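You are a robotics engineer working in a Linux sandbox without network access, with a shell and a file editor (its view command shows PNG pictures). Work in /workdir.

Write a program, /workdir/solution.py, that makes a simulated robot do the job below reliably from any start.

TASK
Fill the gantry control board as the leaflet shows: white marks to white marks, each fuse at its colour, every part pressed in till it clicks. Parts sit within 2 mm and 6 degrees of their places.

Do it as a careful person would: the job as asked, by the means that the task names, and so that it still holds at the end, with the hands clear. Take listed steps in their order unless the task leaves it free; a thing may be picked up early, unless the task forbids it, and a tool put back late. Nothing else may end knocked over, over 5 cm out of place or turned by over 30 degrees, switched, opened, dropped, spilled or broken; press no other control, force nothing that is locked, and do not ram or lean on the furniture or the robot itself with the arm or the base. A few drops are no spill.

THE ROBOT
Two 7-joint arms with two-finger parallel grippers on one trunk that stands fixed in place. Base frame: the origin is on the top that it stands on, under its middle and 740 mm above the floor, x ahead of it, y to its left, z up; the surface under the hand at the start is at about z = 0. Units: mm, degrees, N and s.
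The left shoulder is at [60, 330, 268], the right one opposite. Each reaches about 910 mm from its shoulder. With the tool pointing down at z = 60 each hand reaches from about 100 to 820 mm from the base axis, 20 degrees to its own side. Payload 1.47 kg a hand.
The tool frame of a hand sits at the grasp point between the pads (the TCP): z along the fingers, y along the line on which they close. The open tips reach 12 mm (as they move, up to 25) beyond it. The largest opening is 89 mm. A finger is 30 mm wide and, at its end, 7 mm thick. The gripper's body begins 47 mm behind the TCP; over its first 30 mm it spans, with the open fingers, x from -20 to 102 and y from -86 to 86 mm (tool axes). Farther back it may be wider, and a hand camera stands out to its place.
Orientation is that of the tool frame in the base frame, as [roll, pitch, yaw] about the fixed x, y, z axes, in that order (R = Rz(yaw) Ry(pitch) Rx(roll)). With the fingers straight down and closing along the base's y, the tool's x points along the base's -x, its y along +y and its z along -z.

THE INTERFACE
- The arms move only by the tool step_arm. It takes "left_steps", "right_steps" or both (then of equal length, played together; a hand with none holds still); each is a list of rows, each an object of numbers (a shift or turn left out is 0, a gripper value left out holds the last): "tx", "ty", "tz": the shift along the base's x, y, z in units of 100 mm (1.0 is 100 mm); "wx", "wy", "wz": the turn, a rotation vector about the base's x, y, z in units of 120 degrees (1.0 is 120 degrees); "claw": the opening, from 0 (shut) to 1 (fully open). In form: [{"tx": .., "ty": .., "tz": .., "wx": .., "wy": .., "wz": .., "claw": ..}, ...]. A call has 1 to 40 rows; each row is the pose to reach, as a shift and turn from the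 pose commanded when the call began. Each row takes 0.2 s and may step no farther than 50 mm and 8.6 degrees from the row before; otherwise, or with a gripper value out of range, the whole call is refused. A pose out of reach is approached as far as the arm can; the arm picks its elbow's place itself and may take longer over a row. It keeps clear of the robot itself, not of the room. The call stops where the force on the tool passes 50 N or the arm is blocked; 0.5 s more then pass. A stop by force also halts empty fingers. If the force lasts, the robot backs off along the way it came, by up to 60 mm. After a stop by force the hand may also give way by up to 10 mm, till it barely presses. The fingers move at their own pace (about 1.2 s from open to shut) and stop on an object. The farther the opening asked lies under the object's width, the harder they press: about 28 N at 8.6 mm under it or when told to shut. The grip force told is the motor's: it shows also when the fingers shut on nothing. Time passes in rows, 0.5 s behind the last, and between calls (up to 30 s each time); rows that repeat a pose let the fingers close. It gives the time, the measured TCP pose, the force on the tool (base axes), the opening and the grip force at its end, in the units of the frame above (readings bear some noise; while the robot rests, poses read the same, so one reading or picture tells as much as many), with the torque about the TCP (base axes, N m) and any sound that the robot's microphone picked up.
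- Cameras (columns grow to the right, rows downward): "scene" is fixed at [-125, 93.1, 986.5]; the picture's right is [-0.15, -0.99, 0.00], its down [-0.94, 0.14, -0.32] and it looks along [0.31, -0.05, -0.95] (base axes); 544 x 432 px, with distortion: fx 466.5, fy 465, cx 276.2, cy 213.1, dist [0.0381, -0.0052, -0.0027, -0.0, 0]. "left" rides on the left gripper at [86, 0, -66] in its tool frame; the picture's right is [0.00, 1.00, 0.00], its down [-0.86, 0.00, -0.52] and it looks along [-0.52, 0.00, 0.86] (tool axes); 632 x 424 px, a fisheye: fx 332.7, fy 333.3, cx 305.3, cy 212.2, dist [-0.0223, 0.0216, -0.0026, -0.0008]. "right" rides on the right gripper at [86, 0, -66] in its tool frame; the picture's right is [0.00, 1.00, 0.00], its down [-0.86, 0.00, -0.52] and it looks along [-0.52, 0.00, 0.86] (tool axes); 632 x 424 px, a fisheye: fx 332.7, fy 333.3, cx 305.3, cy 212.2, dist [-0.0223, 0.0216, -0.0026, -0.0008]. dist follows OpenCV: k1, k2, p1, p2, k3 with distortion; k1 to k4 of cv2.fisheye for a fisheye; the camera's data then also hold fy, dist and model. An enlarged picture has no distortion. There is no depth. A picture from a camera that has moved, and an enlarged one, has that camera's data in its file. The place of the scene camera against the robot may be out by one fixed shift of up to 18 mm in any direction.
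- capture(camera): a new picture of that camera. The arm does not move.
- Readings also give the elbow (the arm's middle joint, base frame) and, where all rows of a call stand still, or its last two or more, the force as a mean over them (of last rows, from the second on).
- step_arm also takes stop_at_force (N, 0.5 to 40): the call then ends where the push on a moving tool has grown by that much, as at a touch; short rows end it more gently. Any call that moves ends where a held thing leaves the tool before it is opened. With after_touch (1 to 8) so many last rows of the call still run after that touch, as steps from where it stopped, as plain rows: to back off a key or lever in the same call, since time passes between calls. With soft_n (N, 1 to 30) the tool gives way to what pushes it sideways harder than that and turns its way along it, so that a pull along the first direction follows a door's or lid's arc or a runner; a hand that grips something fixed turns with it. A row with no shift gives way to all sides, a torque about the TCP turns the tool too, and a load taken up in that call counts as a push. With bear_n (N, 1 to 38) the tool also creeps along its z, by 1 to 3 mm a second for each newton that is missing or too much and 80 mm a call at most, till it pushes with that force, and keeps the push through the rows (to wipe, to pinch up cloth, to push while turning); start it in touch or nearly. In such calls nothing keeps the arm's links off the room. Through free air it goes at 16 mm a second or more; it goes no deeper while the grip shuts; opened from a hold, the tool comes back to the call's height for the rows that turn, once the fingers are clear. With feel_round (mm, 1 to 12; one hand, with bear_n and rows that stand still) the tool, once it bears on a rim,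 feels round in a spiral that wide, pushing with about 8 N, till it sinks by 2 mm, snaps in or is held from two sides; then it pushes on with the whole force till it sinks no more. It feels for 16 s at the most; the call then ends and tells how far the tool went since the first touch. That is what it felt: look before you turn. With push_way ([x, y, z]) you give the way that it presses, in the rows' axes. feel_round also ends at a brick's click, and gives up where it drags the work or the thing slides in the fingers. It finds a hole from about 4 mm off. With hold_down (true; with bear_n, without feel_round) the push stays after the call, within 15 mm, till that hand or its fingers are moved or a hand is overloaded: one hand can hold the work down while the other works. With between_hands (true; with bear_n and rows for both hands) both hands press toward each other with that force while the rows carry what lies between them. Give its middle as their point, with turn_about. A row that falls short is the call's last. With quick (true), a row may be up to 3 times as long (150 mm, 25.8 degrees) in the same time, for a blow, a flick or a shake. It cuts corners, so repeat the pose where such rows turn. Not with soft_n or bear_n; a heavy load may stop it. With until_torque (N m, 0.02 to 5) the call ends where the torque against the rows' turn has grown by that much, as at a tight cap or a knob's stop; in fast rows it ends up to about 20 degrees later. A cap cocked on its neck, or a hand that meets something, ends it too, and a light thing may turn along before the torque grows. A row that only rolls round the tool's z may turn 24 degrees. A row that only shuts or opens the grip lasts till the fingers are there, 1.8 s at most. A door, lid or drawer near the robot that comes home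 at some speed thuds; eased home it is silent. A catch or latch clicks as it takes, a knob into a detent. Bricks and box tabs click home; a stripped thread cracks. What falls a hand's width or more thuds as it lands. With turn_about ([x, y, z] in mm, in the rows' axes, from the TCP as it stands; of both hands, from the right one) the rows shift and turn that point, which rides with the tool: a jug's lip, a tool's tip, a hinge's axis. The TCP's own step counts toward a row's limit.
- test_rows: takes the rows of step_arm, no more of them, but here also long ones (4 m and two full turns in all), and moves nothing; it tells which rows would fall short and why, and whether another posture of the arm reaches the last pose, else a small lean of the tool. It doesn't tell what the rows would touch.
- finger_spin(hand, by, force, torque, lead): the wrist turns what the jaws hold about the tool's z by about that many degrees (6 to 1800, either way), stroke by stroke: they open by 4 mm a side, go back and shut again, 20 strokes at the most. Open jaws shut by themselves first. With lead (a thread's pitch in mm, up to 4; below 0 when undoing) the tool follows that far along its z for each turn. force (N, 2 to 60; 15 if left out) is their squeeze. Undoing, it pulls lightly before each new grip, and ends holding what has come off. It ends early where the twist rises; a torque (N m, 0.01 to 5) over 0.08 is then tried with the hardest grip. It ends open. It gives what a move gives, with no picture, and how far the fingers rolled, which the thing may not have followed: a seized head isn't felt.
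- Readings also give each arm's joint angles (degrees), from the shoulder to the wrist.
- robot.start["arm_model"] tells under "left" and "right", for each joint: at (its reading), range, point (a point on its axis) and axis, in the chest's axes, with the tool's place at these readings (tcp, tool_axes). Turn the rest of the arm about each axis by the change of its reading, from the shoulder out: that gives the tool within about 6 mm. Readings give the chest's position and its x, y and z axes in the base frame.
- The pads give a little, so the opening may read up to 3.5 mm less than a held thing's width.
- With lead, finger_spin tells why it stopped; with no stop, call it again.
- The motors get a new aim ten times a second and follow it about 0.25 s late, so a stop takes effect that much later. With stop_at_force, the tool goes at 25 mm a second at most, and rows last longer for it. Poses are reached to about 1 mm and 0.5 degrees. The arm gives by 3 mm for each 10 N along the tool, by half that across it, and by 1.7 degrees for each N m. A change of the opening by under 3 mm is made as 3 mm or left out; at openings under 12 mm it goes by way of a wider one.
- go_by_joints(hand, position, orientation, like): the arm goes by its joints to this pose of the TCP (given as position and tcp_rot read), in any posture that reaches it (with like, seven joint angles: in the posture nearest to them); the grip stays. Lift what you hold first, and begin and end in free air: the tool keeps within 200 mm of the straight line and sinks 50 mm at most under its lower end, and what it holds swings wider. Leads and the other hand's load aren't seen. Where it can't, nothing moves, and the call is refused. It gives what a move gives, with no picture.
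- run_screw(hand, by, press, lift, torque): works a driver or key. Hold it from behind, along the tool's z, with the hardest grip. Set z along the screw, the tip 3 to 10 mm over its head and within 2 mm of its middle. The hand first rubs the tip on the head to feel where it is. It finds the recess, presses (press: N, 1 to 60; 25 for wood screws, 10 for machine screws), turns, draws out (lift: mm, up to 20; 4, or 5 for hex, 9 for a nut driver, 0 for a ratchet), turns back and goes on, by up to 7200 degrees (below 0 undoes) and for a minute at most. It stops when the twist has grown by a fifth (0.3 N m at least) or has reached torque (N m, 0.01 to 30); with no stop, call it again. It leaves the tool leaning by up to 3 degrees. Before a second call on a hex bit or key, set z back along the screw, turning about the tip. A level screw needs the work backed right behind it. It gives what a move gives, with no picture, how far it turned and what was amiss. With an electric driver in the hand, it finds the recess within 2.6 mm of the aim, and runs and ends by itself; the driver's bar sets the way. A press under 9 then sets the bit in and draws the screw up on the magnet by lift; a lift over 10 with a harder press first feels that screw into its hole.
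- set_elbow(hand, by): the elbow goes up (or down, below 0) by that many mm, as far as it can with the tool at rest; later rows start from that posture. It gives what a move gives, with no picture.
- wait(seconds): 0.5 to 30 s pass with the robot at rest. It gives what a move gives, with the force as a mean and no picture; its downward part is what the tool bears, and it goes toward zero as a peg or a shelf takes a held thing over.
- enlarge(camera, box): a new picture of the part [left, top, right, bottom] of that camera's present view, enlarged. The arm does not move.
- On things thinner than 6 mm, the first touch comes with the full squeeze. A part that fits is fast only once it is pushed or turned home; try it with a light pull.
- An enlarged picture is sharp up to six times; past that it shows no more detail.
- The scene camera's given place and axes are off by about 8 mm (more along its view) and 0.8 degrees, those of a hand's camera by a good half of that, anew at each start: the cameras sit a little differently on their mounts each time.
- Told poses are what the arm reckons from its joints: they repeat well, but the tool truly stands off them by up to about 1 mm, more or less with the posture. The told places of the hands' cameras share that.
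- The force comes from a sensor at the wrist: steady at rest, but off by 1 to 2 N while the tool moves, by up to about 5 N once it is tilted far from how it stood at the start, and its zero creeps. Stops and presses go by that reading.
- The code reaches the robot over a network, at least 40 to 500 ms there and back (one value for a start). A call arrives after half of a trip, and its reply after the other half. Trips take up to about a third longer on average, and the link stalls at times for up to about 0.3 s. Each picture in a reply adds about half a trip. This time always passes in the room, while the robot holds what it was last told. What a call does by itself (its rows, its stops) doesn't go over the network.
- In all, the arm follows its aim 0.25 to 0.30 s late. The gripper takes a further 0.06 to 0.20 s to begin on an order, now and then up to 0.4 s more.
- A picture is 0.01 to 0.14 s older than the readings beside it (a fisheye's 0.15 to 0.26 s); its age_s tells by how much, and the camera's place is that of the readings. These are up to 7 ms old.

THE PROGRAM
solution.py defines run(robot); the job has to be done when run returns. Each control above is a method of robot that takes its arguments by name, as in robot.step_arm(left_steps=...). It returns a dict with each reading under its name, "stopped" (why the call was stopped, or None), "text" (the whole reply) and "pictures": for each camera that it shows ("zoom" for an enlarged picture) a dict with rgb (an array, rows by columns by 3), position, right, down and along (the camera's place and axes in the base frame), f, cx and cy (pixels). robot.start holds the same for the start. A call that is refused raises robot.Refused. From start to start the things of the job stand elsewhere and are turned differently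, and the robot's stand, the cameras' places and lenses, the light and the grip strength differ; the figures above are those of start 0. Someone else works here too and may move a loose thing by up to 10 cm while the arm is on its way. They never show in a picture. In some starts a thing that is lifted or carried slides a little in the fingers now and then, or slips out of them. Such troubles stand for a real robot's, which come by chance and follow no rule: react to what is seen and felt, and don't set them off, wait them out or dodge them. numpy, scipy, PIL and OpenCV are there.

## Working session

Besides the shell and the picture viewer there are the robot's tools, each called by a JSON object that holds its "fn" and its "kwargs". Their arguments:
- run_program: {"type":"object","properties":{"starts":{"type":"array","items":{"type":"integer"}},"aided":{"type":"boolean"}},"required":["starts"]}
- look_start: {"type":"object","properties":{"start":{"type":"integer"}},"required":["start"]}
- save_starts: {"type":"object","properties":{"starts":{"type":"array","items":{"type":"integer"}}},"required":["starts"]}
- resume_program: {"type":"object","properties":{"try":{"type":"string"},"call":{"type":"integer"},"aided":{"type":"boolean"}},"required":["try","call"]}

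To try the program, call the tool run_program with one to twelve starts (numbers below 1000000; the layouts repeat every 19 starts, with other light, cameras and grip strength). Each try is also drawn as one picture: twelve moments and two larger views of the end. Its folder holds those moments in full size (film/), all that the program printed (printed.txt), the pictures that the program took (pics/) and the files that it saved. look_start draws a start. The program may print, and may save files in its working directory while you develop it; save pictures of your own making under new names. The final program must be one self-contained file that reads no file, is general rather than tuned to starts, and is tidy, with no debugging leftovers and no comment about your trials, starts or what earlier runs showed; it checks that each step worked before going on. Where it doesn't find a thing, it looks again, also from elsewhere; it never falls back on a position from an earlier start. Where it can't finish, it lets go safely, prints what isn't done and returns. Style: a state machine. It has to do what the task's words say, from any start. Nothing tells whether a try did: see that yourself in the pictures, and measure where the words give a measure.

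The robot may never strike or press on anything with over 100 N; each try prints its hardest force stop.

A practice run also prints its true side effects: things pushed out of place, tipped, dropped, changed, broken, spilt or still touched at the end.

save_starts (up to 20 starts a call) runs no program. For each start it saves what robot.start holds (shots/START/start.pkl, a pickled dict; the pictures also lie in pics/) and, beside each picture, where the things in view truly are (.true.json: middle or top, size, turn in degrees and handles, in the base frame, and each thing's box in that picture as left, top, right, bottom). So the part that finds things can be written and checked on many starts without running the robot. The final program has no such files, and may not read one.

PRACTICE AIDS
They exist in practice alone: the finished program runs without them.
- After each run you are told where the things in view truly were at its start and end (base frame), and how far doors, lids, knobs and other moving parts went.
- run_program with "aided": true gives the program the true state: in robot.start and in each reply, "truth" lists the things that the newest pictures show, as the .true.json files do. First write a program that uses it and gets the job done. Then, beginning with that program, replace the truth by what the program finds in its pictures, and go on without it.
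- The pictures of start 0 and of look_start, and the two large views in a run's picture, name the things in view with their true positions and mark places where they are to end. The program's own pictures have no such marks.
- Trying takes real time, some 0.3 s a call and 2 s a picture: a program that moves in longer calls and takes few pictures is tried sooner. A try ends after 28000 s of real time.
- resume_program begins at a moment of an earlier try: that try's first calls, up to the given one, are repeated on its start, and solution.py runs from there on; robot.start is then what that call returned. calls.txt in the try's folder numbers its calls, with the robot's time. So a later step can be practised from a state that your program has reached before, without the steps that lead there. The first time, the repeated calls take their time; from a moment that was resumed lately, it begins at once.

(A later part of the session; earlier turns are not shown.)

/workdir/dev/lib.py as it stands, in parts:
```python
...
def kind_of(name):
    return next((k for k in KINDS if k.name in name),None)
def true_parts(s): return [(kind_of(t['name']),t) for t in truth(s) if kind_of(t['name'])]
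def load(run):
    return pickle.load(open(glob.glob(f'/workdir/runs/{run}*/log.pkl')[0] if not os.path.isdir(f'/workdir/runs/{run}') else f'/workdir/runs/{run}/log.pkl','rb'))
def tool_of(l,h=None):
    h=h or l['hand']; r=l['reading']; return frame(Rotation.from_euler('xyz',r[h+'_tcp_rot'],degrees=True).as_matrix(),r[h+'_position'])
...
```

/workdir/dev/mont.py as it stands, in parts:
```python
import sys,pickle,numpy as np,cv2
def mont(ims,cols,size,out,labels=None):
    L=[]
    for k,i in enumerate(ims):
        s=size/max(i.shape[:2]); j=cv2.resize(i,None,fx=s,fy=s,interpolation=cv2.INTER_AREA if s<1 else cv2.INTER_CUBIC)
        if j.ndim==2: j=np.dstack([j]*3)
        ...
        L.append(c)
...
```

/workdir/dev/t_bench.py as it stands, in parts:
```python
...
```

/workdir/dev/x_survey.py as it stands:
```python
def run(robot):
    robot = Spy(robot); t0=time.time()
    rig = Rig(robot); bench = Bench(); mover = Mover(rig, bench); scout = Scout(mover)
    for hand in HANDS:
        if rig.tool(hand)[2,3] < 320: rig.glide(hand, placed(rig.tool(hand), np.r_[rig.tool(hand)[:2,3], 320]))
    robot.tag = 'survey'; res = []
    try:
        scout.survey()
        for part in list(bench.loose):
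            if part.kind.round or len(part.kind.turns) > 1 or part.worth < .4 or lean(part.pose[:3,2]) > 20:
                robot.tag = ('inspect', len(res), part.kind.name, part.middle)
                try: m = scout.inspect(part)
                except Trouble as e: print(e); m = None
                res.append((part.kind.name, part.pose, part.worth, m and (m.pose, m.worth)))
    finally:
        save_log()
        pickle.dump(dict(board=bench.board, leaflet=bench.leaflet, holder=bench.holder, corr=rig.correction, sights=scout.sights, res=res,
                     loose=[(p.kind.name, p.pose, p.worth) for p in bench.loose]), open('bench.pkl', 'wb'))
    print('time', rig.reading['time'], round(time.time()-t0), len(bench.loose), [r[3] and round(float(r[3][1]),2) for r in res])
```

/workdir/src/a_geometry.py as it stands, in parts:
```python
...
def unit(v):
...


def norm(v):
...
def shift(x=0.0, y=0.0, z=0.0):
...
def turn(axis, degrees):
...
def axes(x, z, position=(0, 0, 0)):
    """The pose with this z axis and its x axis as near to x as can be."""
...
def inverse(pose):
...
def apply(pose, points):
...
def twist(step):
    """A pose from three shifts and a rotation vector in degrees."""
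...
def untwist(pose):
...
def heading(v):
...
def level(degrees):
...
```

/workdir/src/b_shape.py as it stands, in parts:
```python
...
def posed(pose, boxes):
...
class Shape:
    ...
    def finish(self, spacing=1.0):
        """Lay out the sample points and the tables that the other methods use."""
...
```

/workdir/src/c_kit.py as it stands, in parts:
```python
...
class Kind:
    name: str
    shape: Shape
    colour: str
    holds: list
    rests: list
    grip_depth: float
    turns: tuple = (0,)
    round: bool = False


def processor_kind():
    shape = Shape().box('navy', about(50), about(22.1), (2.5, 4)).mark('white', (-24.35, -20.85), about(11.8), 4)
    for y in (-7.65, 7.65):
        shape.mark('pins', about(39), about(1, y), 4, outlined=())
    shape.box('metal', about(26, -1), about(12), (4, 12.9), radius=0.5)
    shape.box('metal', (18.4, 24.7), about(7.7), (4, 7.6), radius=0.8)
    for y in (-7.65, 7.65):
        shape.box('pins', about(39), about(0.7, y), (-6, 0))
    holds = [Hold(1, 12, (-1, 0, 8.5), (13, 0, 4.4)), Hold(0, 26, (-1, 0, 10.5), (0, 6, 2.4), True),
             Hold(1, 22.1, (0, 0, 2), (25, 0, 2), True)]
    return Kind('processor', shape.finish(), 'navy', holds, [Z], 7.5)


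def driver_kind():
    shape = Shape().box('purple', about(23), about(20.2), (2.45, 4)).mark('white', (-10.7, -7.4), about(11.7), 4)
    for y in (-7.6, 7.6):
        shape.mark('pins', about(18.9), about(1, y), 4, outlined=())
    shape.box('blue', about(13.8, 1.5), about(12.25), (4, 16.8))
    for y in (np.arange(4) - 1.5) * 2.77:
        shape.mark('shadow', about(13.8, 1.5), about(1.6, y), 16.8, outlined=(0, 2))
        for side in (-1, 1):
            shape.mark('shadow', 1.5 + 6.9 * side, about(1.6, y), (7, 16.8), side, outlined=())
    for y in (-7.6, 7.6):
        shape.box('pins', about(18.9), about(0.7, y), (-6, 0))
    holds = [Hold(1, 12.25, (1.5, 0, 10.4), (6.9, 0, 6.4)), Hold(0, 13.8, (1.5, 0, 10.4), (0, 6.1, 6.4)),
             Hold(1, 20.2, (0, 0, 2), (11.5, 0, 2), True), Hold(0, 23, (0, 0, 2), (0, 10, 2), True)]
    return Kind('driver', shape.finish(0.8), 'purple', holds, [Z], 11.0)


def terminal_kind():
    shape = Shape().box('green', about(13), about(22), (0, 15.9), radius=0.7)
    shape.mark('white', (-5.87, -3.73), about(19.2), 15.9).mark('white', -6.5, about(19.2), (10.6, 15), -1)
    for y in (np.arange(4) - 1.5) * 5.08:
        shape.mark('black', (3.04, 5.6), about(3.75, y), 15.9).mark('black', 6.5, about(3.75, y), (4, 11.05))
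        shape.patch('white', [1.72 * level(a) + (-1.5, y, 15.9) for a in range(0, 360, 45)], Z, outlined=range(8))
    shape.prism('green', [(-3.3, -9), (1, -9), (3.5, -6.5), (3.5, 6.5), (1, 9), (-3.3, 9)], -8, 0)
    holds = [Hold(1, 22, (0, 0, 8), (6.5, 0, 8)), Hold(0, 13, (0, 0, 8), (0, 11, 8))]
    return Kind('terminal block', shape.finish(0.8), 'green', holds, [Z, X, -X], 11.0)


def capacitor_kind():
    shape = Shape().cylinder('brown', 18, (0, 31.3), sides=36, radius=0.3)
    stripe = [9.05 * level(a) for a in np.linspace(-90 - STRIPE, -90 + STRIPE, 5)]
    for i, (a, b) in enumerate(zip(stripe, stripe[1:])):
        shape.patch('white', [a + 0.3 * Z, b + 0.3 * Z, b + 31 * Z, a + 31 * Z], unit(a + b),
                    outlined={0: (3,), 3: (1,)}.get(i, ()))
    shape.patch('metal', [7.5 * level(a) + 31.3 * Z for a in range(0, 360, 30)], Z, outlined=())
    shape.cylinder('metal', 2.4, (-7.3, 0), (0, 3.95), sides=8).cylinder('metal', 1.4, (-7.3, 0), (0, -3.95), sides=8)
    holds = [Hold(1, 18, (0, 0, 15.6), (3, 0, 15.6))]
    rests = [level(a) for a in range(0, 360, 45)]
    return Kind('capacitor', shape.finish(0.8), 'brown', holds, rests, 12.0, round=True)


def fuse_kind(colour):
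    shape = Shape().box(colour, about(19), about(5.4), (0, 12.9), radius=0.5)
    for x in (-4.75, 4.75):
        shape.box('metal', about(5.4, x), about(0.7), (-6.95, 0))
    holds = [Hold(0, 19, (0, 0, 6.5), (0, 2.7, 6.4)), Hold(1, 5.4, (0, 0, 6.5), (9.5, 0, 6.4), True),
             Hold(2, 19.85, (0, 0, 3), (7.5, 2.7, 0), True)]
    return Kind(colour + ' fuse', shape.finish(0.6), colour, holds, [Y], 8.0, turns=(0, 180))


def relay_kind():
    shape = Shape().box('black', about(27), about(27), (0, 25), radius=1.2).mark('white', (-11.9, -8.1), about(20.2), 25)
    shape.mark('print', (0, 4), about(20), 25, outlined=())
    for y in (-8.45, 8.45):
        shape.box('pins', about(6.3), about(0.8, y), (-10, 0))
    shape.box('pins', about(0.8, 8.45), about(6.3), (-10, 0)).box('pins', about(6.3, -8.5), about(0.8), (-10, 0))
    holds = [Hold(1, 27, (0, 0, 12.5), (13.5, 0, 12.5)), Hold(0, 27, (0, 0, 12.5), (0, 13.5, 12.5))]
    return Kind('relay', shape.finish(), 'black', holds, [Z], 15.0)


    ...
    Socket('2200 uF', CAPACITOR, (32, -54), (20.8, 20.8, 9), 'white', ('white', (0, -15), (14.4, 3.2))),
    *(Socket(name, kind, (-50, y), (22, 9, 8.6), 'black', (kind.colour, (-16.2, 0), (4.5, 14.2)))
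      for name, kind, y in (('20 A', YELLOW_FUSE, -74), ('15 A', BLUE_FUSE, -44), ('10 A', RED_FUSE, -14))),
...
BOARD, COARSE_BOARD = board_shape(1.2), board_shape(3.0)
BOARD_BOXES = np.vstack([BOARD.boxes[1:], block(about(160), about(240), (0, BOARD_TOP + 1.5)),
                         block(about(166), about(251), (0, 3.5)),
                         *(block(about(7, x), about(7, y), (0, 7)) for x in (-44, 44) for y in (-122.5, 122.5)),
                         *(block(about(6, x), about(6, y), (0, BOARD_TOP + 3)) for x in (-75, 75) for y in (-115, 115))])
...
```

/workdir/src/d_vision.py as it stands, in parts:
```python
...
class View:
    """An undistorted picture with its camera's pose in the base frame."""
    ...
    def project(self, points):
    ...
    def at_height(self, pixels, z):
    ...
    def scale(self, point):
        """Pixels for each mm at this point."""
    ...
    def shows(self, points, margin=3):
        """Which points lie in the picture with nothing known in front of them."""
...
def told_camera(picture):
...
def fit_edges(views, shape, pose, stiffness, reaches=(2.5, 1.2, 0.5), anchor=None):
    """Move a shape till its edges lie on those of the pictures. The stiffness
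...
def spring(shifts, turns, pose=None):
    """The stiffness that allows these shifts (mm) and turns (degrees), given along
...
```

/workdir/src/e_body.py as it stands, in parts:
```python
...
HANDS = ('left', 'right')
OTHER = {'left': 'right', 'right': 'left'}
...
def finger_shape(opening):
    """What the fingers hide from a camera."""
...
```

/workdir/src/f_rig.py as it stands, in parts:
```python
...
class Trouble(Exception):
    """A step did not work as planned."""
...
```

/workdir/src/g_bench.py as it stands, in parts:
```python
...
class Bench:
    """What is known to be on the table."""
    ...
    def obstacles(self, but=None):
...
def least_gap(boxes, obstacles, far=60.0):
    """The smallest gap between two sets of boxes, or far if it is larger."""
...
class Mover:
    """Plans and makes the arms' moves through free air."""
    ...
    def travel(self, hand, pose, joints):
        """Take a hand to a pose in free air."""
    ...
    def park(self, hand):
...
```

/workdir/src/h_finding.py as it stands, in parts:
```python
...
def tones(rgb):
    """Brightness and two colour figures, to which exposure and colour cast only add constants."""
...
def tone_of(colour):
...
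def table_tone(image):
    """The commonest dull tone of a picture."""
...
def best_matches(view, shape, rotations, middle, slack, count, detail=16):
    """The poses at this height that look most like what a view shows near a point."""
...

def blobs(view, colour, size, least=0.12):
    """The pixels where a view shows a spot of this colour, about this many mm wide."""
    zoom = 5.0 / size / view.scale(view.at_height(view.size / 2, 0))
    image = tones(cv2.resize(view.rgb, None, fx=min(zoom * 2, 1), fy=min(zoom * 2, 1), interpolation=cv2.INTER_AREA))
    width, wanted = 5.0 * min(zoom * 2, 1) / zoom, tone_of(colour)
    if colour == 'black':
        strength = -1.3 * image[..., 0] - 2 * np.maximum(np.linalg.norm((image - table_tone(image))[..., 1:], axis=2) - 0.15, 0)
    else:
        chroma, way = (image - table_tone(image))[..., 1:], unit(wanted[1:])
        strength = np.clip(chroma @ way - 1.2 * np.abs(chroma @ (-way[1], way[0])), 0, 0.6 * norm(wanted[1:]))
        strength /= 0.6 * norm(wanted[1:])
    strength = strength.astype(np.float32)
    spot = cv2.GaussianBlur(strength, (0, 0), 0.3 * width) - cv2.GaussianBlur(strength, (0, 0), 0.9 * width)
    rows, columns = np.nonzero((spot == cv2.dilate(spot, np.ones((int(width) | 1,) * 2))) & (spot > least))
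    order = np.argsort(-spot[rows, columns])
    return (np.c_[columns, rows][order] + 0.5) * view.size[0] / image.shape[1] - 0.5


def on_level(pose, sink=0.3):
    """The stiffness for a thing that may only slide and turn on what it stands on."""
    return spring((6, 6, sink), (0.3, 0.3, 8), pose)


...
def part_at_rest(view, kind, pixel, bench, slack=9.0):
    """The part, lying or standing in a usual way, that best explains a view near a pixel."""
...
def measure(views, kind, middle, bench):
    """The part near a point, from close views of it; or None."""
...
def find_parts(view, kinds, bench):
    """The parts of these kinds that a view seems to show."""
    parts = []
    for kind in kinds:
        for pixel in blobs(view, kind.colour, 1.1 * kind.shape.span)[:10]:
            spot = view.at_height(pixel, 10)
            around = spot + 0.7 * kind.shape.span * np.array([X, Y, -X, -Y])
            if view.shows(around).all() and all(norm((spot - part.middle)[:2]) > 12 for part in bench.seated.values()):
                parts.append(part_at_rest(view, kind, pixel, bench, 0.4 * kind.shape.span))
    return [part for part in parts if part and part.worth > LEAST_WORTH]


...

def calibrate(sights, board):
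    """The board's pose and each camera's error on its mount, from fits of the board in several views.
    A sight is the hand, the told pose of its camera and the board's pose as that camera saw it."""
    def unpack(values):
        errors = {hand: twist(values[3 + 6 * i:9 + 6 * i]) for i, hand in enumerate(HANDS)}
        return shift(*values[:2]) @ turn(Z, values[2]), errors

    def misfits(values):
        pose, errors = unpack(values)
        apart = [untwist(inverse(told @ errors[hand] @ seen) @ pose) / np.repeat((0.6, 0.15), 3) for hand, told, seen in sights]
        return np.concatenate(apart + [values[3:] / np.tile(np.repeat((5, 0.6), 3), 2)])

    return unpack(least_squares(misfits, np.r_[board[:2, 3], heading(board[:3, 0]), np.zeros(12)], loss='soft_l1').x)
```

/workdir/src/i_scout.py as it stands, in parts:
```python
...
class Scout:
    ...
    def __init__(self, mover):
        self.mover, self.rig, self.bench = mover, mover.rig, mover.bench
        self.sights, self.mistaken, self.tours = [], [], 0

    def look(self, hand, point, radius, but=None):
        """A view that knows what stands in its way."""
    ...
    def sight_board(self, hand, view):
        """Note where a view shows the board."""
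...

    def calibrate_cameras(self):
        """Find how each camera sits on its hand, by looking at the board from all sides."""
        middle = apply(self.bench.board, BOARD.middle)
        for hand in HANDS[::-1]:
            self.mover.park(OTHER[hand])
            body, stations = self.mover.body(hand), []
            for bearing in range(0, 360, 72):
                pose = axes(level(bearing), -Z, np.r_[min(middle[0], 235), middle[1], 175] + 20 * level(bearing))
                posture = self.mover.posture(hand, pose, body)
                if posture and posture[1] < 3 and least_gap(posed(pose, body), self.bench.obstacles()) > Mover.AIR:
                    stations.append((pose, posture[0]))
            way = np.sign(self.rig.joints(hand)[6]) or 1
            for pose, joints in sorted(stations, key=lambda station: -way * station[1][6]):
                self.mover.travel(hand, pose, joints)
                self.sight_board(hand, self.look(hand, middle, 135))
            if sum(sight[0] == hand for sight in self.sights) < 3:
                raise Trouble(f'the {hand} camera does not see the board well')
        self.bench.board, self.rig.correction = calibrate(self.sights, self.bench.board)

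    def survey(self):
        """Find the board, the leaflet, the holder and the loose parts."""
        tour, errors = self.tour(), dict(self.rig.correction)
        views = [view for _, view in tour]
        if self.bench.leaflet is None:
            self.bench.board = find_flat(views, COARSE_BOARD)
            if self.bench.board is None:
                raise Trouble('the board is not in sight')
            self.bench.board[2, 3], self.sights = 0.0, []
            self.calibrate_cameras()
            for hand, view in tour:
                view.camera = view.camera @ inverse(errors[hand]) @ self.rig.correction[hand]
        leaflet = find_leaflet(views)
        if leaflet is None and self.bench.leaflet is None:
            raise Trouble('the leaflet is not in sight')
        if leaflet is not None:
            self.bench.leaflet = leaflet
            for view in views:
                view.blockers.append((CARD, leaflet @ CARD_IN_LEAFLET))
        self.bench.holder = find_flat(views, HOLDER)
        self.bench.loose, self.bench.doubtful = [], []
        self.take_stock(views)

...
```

View /workdir/viz/a.png

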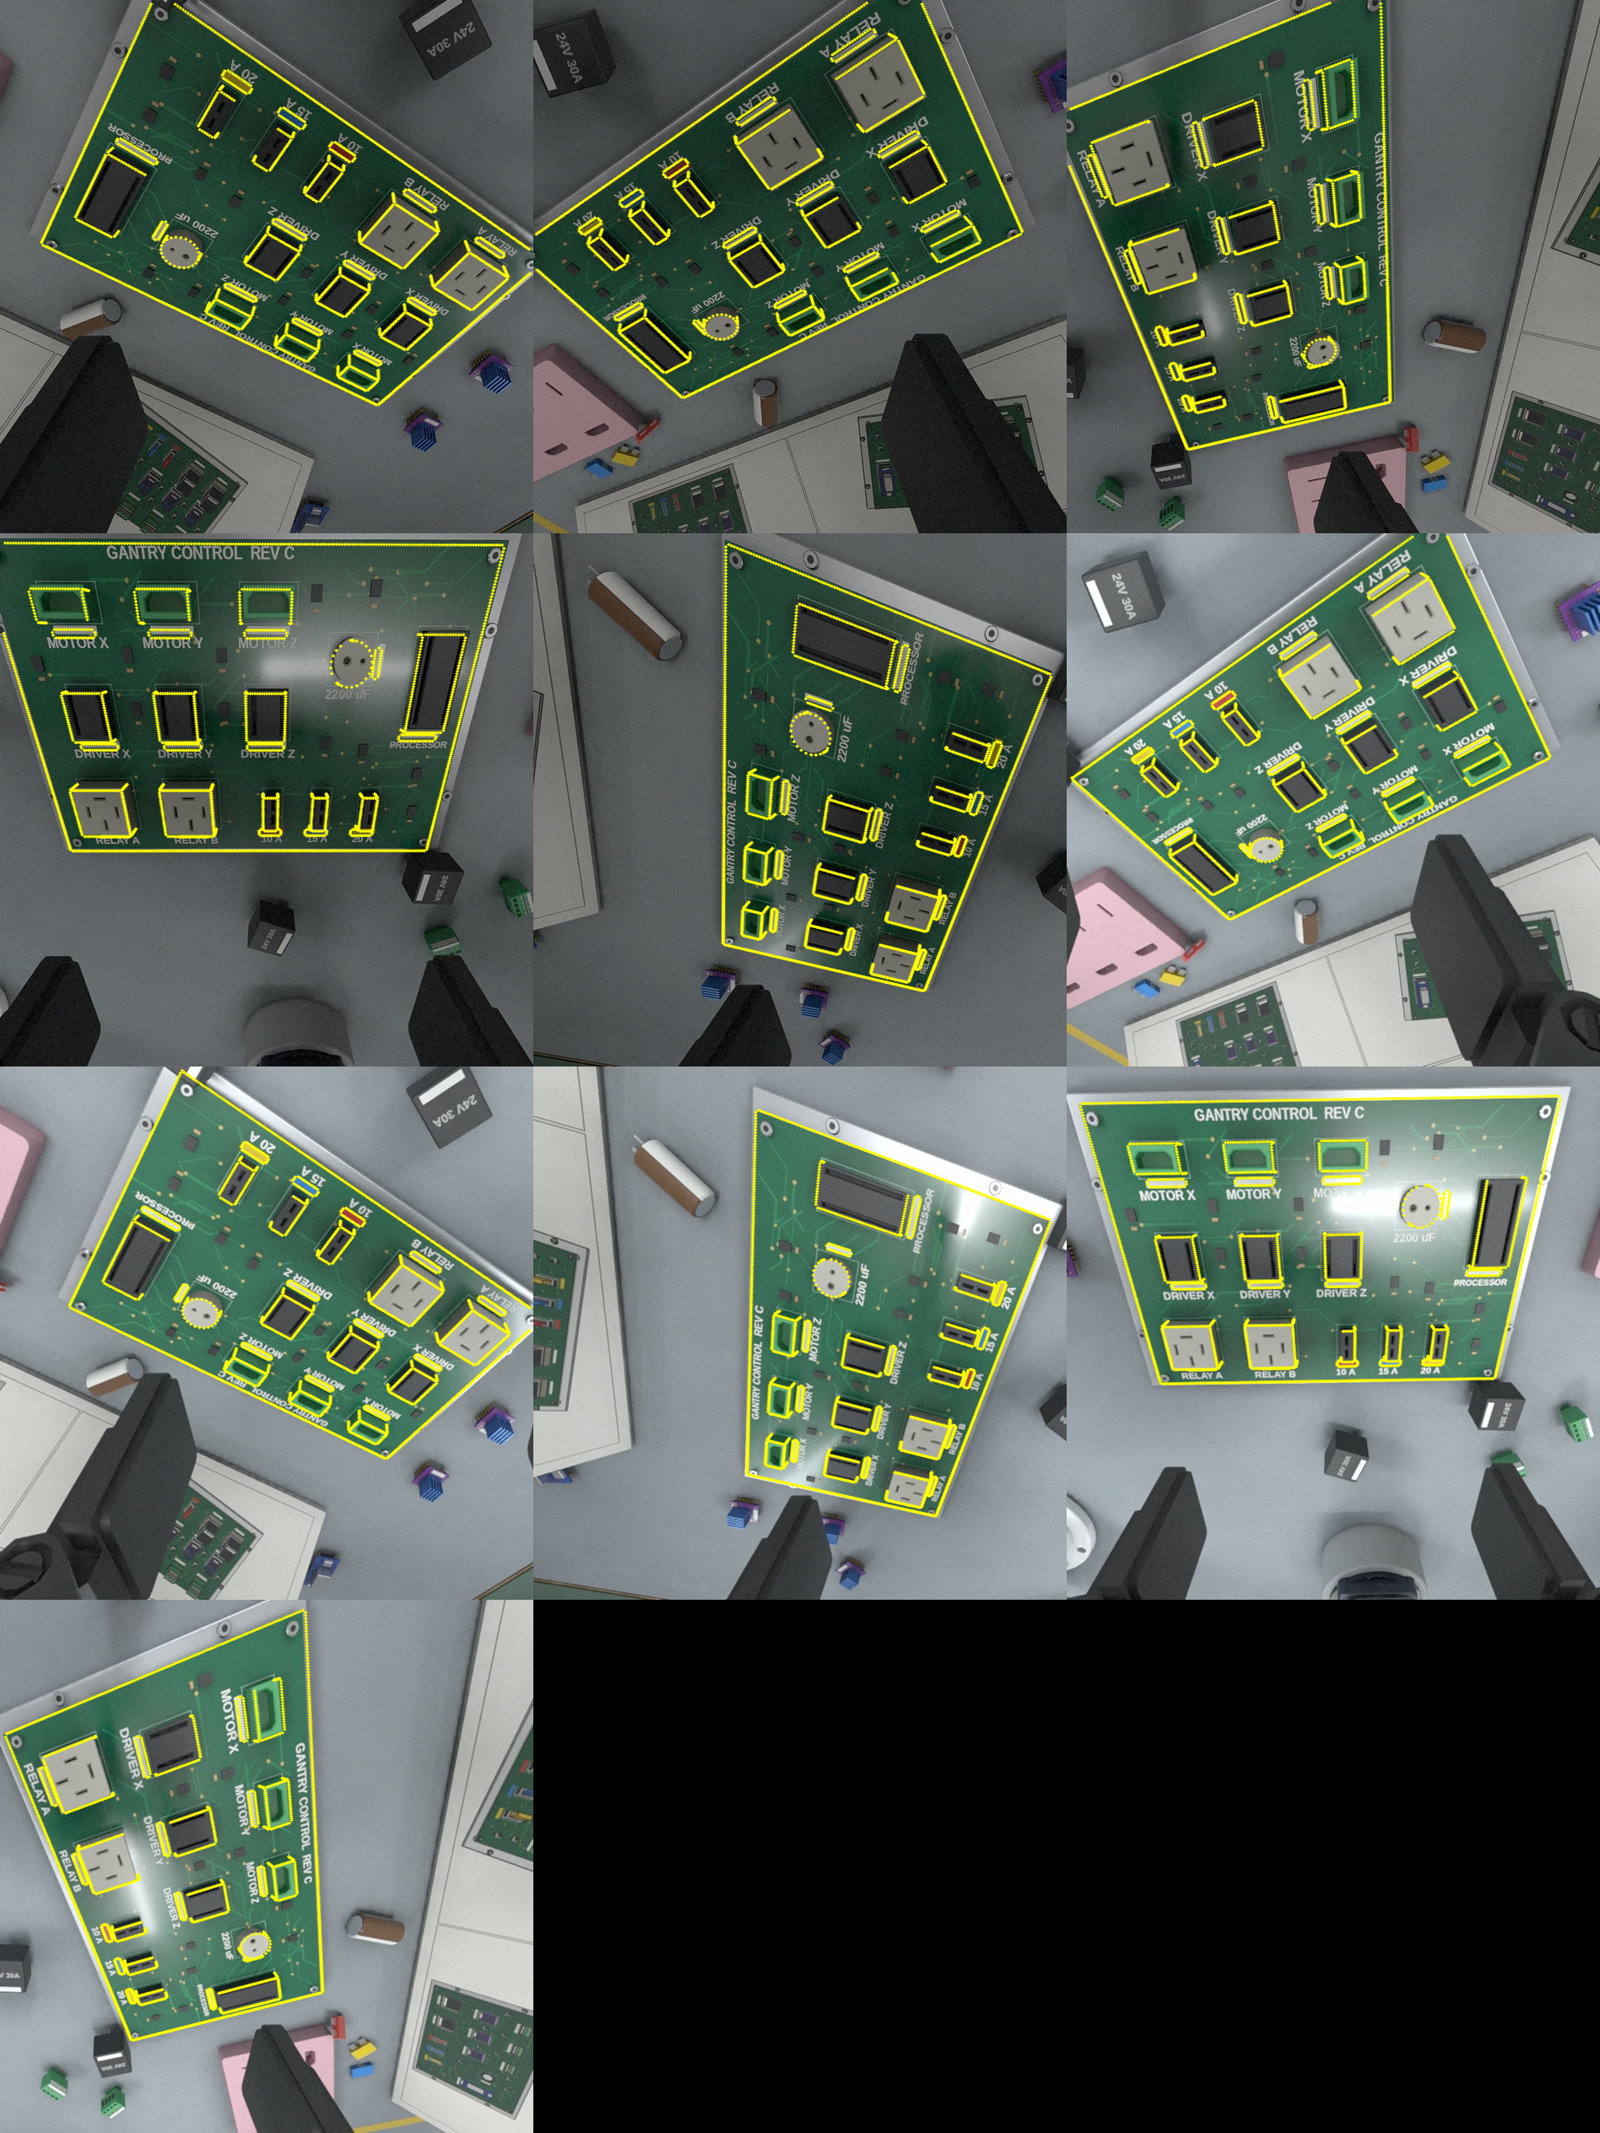

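```bash
cd /workdir; python - <<'E'
import re
p='src/h_finding.py'; s=open(p).read()
i=s.index('def calibrate(')
s=s[:i]+'''def sight_board(view, board, rough):
    """A fit of the board in one view; a rough guess of its pose may be some centimetres off."""
    if not rough:
        return fit_edges([view], BOARD, board, spring(2, 0.5), (1.5, 0.8, 0.5))
    turns, middle = [turn(Z, heading(board[:3, 0]) + a) for a in (-2, 0, 2)], apply(board, BOARD.middle)
    guesses = [best_matches(view, COARSE_BOARD, turns, middle + dz * Z, 22, 1, 44)[0] for dz in (-9, 0, 9)]
    return fit_edges([view], BOARD, max(guesses, key=lambda guess: guess[0])[1], spring(6, 0.7), (4, 2.5, 1.5, 0.8, 0.5))


def calibrate(views, board):
    """The board's pose and each camera's error on its mount, from views of the board
    (with their hands) whose cameras stand as told."""
    def unpack(values):
        errors = {hand: twist(values[3 + 6 * i:9 + 6 * i]) for i, hand in enumerate(HANDS)}
        return shift(*values[:2]) @ turn(Z, values[2]), errors

    def misfits(values):
        pose, errors = unpack(values)
        apart = [untwist(inverse(told @ errors[hand] @ seen) @ pose) / np.repeat((0.5, 0.12), 3) for hand, told, seen in sights]
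        return np.concatenate(apart + [values[3:] / np.tile((5, 5, 9, 0.5, 0.5, 0.5), 2)])

    cameras, values = [view.camera for _, view in views], np.r_[board[:2, 3], heading(board[:3, 0]), np.zeros(12)]
    for rough in (True, False, False):
        (board, errors), sights = unpack(values), []
        for (hand, view), told in zip(views, cameras):
            view.camera = told @ errors[hand]
            fit = sight_board(view, board, rough)
            if fit.support > 0.35:
                sights.append((hand, told, inverse(view.camera) @ fit.pose))
        values = least_squares(misfits, values, loss='soft_l1').x
        print(len(sights), values, np.abs(misfits(values)[:-12].reshape(-1,6)).max(0)*np.repeat((0.5, 0.12), 3))
    for hand in HANDS:
        if sum(sight[0] == hand for sight in sights) < 3:
            raise Trouble(f'the {hand} camera does not see the board well')
    return unpack(values)
'''
open(p,'w').write(s)
E
cat > dev/t_cal.py <<'E'
from lib import *
for run in sys.argv[1:]:
    b=pickle.load(open(f'/workdir/runs/{run}/bench.pkl','rb')); L=load(run)
    S=[l for l in L if l['tag']=='survey'][12:]
    V=[(l['hand'],View(l['picture'],told_camera(l['picture']),[(finger_shape(88.7),tool_of(l))])) for l in S]
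    t=time.time(); board,corr=calibrate(V,b['board']@shift(5,-6)@turn(Z,1)); print(time.time()-t,[round(sight_board(v,board,False).support,2) for _,v in V])
    b['board'],b['corr']=board,corr
    bench=Bench(board=board,leaflet=b['leaflet'],holder=b['holder'])
    s=int(run.split('start')[1])
    for i in range(20):
        I=[l for l in L if l['tag'][:2]==('inspect',i)]
        if not I: break
        views=[View(l['picture'],told_camera(l['picture'])@corr[l['hand']],[(finger_shape(88.7),tool_of(l))]) for l in I]
        k=kind_of(I[0]['tag'][2]); m=measure(views,k,I[0]['tag'][3],bench)
        c=min((np.array(t['centre']) for kk,t in true_parts(s) if kk is k),key=lambda c:norm(c-m.middle))
        print(k.name,m.middle-c,m.pose[2,:3],round(m.worth,2))
E
cd dev; python t_cal.py 014_start6 014_start11
```

```text
8 [295.54  39.8    0.08  -0.84   0.59  -9.24  -0.     0.17   0.57   2.75  -2.88   9.54  -0.11   0.37  -0.15] [1.23 0.79 0.24 0.09 0.17 0.06]
10 [295.5   39.76   0.09  -0.89   0.2   -9.4   -0.03   0.14   0.55   2.74  -3.02   9.44  -0.08   0.37  -0.15] [0.94 0.51 0.22 0.08 0.26 0.07]
10 [295.5   39.76   0.09  -0.91   0.23  -9.4   -0.02   0.14   0.55   2.74  -3.01   9.45  -0.08   0.37  -0.15] [0.94 0.51 0.21 0.09 0.26 0.07]
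2.07759165763855 [np.float64(0.79), np.float64(0.8), np.float64(0.83), np.float64(0.73), np.float64(0.75), np.float64(0.75), np.float64(0.76), np.float64(0.73), np.float64(0.7), np.float64(0.81)]
yellow fuse [ 1.08 -1.68 -0.96] [-0.  1.  0.] 0.77
blue fuse [ 1.01 -1.99 -1.32] [ 0.  1. -0.] 0.58
capacitor [ 1.9  -2.67 -1.26] [ 0.76 -0.65  0.  ] 0.63
red fuse [ 1.28 -2.25  0.13] [-0.67  0.61 -0.42] 0.64
10 [345.21  40.07   0.13  -2.77  -2.38  -2.99  -0.26   0.14   0.17  -0.1    0.29   7.54  -0.19   0.1    0.01] [0.37 1.63 1.94 0.26 0.58 0.11]
10 [345.25  40.04   0.11  -3.03  -2.7   -2.86  -0.33   0.19   0.18  -0.07   0.29   7.54  -0.19   0.1    0.02] [0.17 0.57 0.14 0.08 0.29 0.08]
10 [345.25  40.04   0.11  -3.03  -2.69  -2.86  -0.33   0.19   0.18  -0.07   0.29   7.54  -0.19   0.1    0.02] [0.17 0.57 0.14 0.07 0.29 0.08]
1.7235968112945557 [np.float64(0.7), np.float64(0.73), np.float64(0.71), np.float64(0.72), np.float64(0.69), np.float64(0.86), np.float64(0.85), np.float64(0.75), np.float64(0.78), np.float64(0.77)]
red fuse [ 1.33 -1.45 -1.55] [-0.    1.   -0.01] 0.66
blue fuse [-0.43 -0.94 -1.29] [-0.  1. -0.] 0.54
capacitor [1.16 0.37 0.87] [0.97 0.24 0.01] 0.49
yellow fuse [ 1.55 -1.06 -0.98] [ 0. -0.  1.] 0.56
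```

```bash
cd /workdir; sed -i '/print(len(sights), values/d' src/h_finding.py; for t in 11.6 12.4; do sed -i "s/^BOARD_TOP = .*/BOARD_TOP = $t/" src/c_kit.py; echo TOP $t; (cd dev; python t_cal.py 014_start6 014_start11 | grep -v np.float); done; python - <<'E'
import sys; sys.path.insert(0,'dev')
from lib import *
for s in range(19):
    for k,t in true_parts(s):
        if 'fuse' in k.name and t['centre'][2]>5: print(s,t['name'],t['centre'],t['tilt'],t['foot_top_z'])
E
```

```text
TOP 11.6
yellow fuse [ 0.39 -1.31 -0.58] [0. 1. 0.] 0.78
blue fuse [ 0.78 -1.49 -0.68] [-0.  1.  0.] 0.58
capacitor [ 1.13 -2.11 -0.15] [ 0.76 -0.65  0.  ] 0.64
red fuse [ 0.73 -1.69  0.35] [-0.67  0.62 -0.41] 0.69
red fuse [ 0.8  -1.03 -0.67] [-0.  1. -0.] 0.67
blue fuse [-0.45 -0.33 -0.79] [-0.    1.   -0.01] 0.6
capacitor [0.08 0.18 0.48] [0.97 0.26 0.01] 0.52
yellow fuse [ 0.84 -0.55 -0.11] [ 0. -0.  1.] 0.59
TOP 12.4
yellow fuse [-0.   -1.02 -0.32] [-0.  1.  0.] 0.77
blue fuse [ 0.77 -1.16 -0.23] [-0.  1.  0.] 0.59
capacitor [ 0.66 -1.76  0.54] [ 0.76 -0.64  0.  ] 0.64
red fuse [ 0.5  -1.36  0.67] [-0.67  0.62 -0.41] 0.69
red fuse [ 0.45 -0.75 -0.09] [-0.  1. -0.] 0.67
blue fuse [-0.73 -0.39  0.34] [-0.  1. -0.] 0.61
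capacitor [-0.21 -0.19  0.1 ] [ 0.96  0.26 -0.  ] 0.52
yellow fuse [ 0.34 -0.21  0.48] [-0.  0.  1.] 0.6
2 blue fuse [364.0, -93.0, 6.0] 97 [0.0, 12.0]
3 red fuse [244.0, 48.0, 15.0] 90 [12.0, 18.0]
3 yellow fuse [237.0, -132.0, 10.0] 90 [0.0, 19.0]
6 red fuse [387.0, -124.0, 12.0] 114 [0.0, 24.0]
8 red fuse [401.0, 76.0, 15.0] 90 [12.0, 18.0]
8 blue fuse [338.0, 61.0, 8.0] 126 [0.0, 16.0]
9 red fuse [243.0, -75.0, 15.0] 90 [12.0, 18.0]
10 red fuse [350.0, -24.0, 15.0] 90 [12.0, 18.0]
11 yellow fuse [375.0, -194.0, 19.0] 0 [10.0, 29.0]
12 red fuse [300.0, 58.0, 7.0] 64 [-3.0, 17.0]
16 red fuse [273.0, 56.0, 15.0] 90 [12.0, 18.0]
17 yellow fuse [361.0, -153.0, 19.0] 0 [10.0, 29.0]
18 blue fuse [330.0, -31.0, 9.0] 138 [0.0, 18.0]
```

```bash
cd /workdir; sed -i "s/^BOARD_TOP = .*/BOARD_TOP = 12.0/; s/block(about(166), about(251), (0, 3.5))/block(about(166), about(251), (0, 4.5))/; s/about(7, y), (0, 7))/about(7, y), (0, 8))/" src/c_kit.py; cd dev; cat > t_miss.py <<'E'
from lib import *
run=sys.argv[1]; P=np.array(eval(sys.argv[2]),float); k=kind_of(sys.argv[3])
b=pickle.load(open(f'/workdir/runs/{run}/bench.pkl','rb')); L=load(run)
bench=Bench(board=b['board'],leaflet=b['leaflet'],holder=b['holder'])
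ims=[]
for l in L[:12]:
    v=View(l['picture'],told_camera(l['picture'])@b['corr'][l['hand']],[(finger_shape(88.7),tool_of(l))])
    u=v.project(P)
    if (u>0).all() and (u<v.size).all():
        B=blobs(v,k.colour,1.1*k.shape.span); d=np.linalg.norm(B-u,axis=1)
        p=part_at_rest(v,k,u,bench)
        print(l['n'],u,v.size,v.shows(P[None]),len(B),d.argmin() if len(B) else None,d.min() if len(B) else None,p and (p.worth,p.dbg,p.middle))
        x,y=u.astype(int); ims.append(v.rgb[max(0,y-60):y+60,max(0,x-60):x+60])
mont(ims,4,300,'/workdir/viz/a.png')
print([(n,apply(p,kind_of(n).shape.middle),round(w,2)) for n,p,w in b['loose']])
E
python t_miss.py 014_start6 302,203,12 driver
```

```text
19 [382.39 280.62] [632 632] [ True] 2 0 111.86871628794158 (np.float64(0.4809062230914844), (np.float32(0.79617023), np.float64(0.6040243683370882)), array([301.95, 202.6 ,  12.79]))
22 [307.91 615.05] [632 632] [False] 2 1 23.639888219569787 (np.float64(0.4434273542858647), (np.float32(0.71380186), np.float64(0.6212191066342918)), array([297.36, 203.94,  12.63]))
[('relay', array([154.79,  27.75,  17.33]), np.float64(0.77)), ('relay', array([198.88, -79.7 ,  16.52]), np.float64(0.72)), ('yellow fuse', array([ 414.48, -167.53,    1.59]), np.float64(0.7)), ('driver', array([275.1 , 258.97,  13.33]), np.float64(0.63)), ('terminal block', array([ 131.71, -107.09,   13.18]), np.float64(0.61)), ('blue fuse', array([ 415.79, -202.57,    0.58]), np.float64(0.6)), ('driver', array([376.34, 205.24,  12.77]), np.float64(0.6)), ('processor', array([541.95, 208.89,   7.82]), np.float64(0.55)), ('terminal block', array([ 176.3 , -149.16,   11.76]), np.float64(0.52)), ('capacitor', array([419.7 , -38.21,   8.37]), np.float64(0.5)), ('terminal block', array([ 326.64, -305.08,   11.98]), np.float64(0.48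)), ('red fuse', array([ 387.9 , -127.61,    2.77]), np.float64(0.42))]
```

View /workdir/viz/a.png

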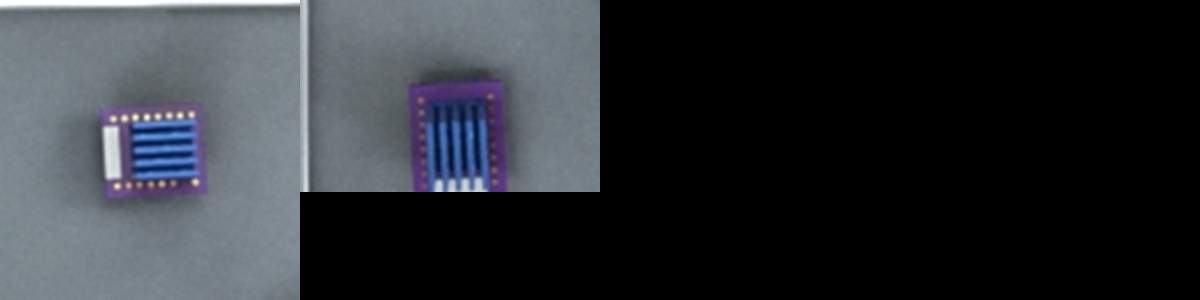

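```bash
cd /workdir; python - <<'E'
p='src/h_finding.py'; s=open(p).read()
i=s.index('def blobs('); j=s.index('def on_level(')
s=s[:i]+'''def strength_of(image, colour):
    """How much each pixel's tones look like a colour."""
    chroma, wanted = (image - table_tone(image))[..., 1:], tone_of(colour)[1:]
    if colour == 'black':
        return -1.3 * image[..., 0] - 2 * np.maximum(np.linalg.norm(chroma, axis=2) - 0.15, 0)
    way = unit(wanted)
    return np.clip((chroma @ way - 1.2 * np.abs(chroma @ (-way[1], way[0]))) / (0.6 * norm(wanted)), 0, 1)


def blobs(view, colours, size, least=0.12):
    """The pixels where a view shows a spot of these colours, about this many mm wide."""
    width = size * view.scale(view.at_height(view.size / 2, 0))
    zoom = min(10.0 / width, 1.0)
    image, width = tones(cv2.resize(view.rgb, None, fx=zoom, fy=zoom, interpolation=cv2.INTER_AREA)), width * zoom
    strength = np.max([strength_of(image, colour) for colour in colours], axis=0).astype(np.float32)
    spot = cv2.GaussianBlur(strength, (0, 0), 0.3 * width) - cv2.GaussianBlur(strength, (0, 0), 0.9 * width)
    rows, columns = np.nonzero((spot == cv2.dilate(spot, np.ones((int(width) | 1,) * 2))) & (spot > least))
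    order = np.argsort(-spot[rows, columns])
    return (np.c_[columns, rows][order] + 0.5) * view.size[0] / image.shape[1] - 0.5


'''+s[j:]
s=s.replace('blobs(view, kind.colour,','blobs(view, kind.colours,')
open(p,'w').write(s)
p='src/c_kit.py'; s=open(p).read()
s=s.replace("    colour: str\n    holds","    colours: tuple\n    holds")
s=s.replace("shape.finish(), 'navy', holds","shape.finish(), ('navy',), holds").replace("shape.finish(0.8), 'purple', holds","shape.finish(0.8), ('purple', 'blue'), holds").replace("shape.finish(0.8), 'green', holds","shape.finish(0.8), ('green',), holds").replace("shape.finish(0.8), 'brown', holds","shape.finish(0.8), ('brown',), holds").replace("shape.finish(0.6), colour, holds","shape.finish(0.6), (colour,), holds").replace("shape.finish(), 'black', holds","shape.finish(), ('black',), holds").replace("(kind.colour, (-16.2","(kind.colours[0], (-16.2")
open(p,'w').write(s)
p='src/i_scout.py'; s=open(p).read()
i=s.index('    def sight_board'); j=s.index('    def survey')
s=s[:i]+'''    def calibrate_cameras(self):
        """Find how each camera sits on its hand, by looking at the board from all sides."""
        middle, views = apply(self.bench.board, BOARD.middle), []
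        for hand in HANDS[::-1]:
            self.mover.park(OTHER[hand])
            body, stations = self.mover.body(hand), []
            for bearing in range(0, 360, 72):
                pose = axes(level(bearing), -Z, np.r_[min(middle[0], 235), middle[1], 175] + 20 * level(bearing))
                posture = self.mover.posture(hand, pose, body)
                if posture and posture[1] < 3 and least_gap(posed(pose, body), self.bench.obstacles()) > Mover.AIR:
                    stations.append((pose, posture[0]))
            way = np.sign(self.rig.joints(hand)[6]) or 1
            for pose, joints in sorted(stations, key=lambda station: -way * station[1][6]):
                self.mover.travel(hand, pose, joints)
                views.append((hand, self.look(hand, middle, 135)))
        self.bench.board, self.rig.correction = calibrate(views, self.bench.board)

'''+s[j:]
s=s.replace("self.sights, self.mistaken, self.tours = [], [], 0","self.mistaken, self.tours = [], 0").replace("self.bench.board[2, 3], self.sights = 0.0, []","self.bench.board[2, 3] = 0.0")
open(p,'w').write(s)
E
sed -i 's/k.colour,/k.colours,/' dev/*.py; sed -i 's/, sights=scout.sights//' dev/x_survey.py; sed -i '/res=np.array(\[untwist/d' dev/t_bench.py; cd dev; python t_miss.py 014_start6 302,203,12 driver | head -2; cat t_parts.py
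```

```text
19 [382.39 280.62] [632 632] [ True] 4 1 3.9536083751015427 (np.float64(0.4809062230914844), (np.float32(0.79617023), np.float64(0.6040243683370882)), array([301.95, 202.6 ,  12.79]))
22 [307.91 615.05] [632 632] [False] 2 1 7.472832151185323 (np.float64(0.4434273542858647), (np.float32(0.71380186), np.float64(0.6212191066342918)), array([297.36, 203.94,  12.63]))
from t_flat import *
def setup(r):
    L=load(r); V=views_of(r); bench=Bench(); board=find_flat(V,COARSE_BOARD); board[2,3]=0; sights=[]
    for l,v in zip(L,V):
        if v.shows(apply(board,BOARD.points)).mean()>.4:
            sc,p=best_matches(v,COARSE_BOARD,[placed(board,(0,0,0))],apply(board,BOARD.middle),20,1,50)[0]
            f=fit_edges([v],BOARD,p,spring(10,1),(4,2,1,.7))
            if f.support>.4: sights.append((l['hand'],v.camera,inverse(v.camera)@f.pose))
    bench.board,corr=calibrate(sights,board); V=views_of(r,corr); bench.holder=find_flat(V,HOLDER); bench.leaflet=find_leaflet(V)
    for v in V:
        if bench.leaflet is not None: v.blockers.append((CARD,bench.leaflet@CARD_IN_LEAFLET))
    return V,bench,len(sights)
if __name__=='__main__':
  ims=[];lab=[]
  for s,r in SURVEYS.items():
    V,bench,n=setup(r); t=time.time(); d=lambda p:None if p is None else np.r_[p[:2,3],heading(p[:3,0])].round(1)
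    P=[]
    for v in V:
        for p in find_parts(v,KINDS,bench): p.view=v; P.append(p)
    P=distinct(P); print('==',s,n,d(bench.board),d(bench.leaflet),round(time.time()-t,1)); out=[]
    for k,t in sorted(true_parts(s),key=lambda a:KINDS.index(a[0])):
        c=np.array(t['centre']); m=[p for p in P if p.kind is k and norm(p.middle-c)<14]
        if m: P.remove(m[0]); out.append(f"{k.name[:3]} {m[0].worth:.2f}/{norm(m[0].middle-c):.0f}")
        else: out.append(f"{k.name[:3]} MISSED")
        if m and m[0].worth<.5: P.append(m[0]); m[0].ok=1
    print(' '.join(out)); print('   false',[(p.kind.name[:3],round(float(p.worth),2)) for p in P if not hasattr(p,'ok')])
    for p in P:
        if p.worth>.26 or hasattr(p,'ok'): ims.append(cv2.getRectSubPix(draw(p.view,p.kind.shape,p.pose),(110,110),tuple(p.view.project(p.middle).tolist()))); lab.append(f"{s} {p.kind.name[:3]} {p.worth:.2f}{'+' if hasattr(p,'ok') else ''}")
  mont(ims[:48],12,140,'/workdir/viz/a.png',lab)
```

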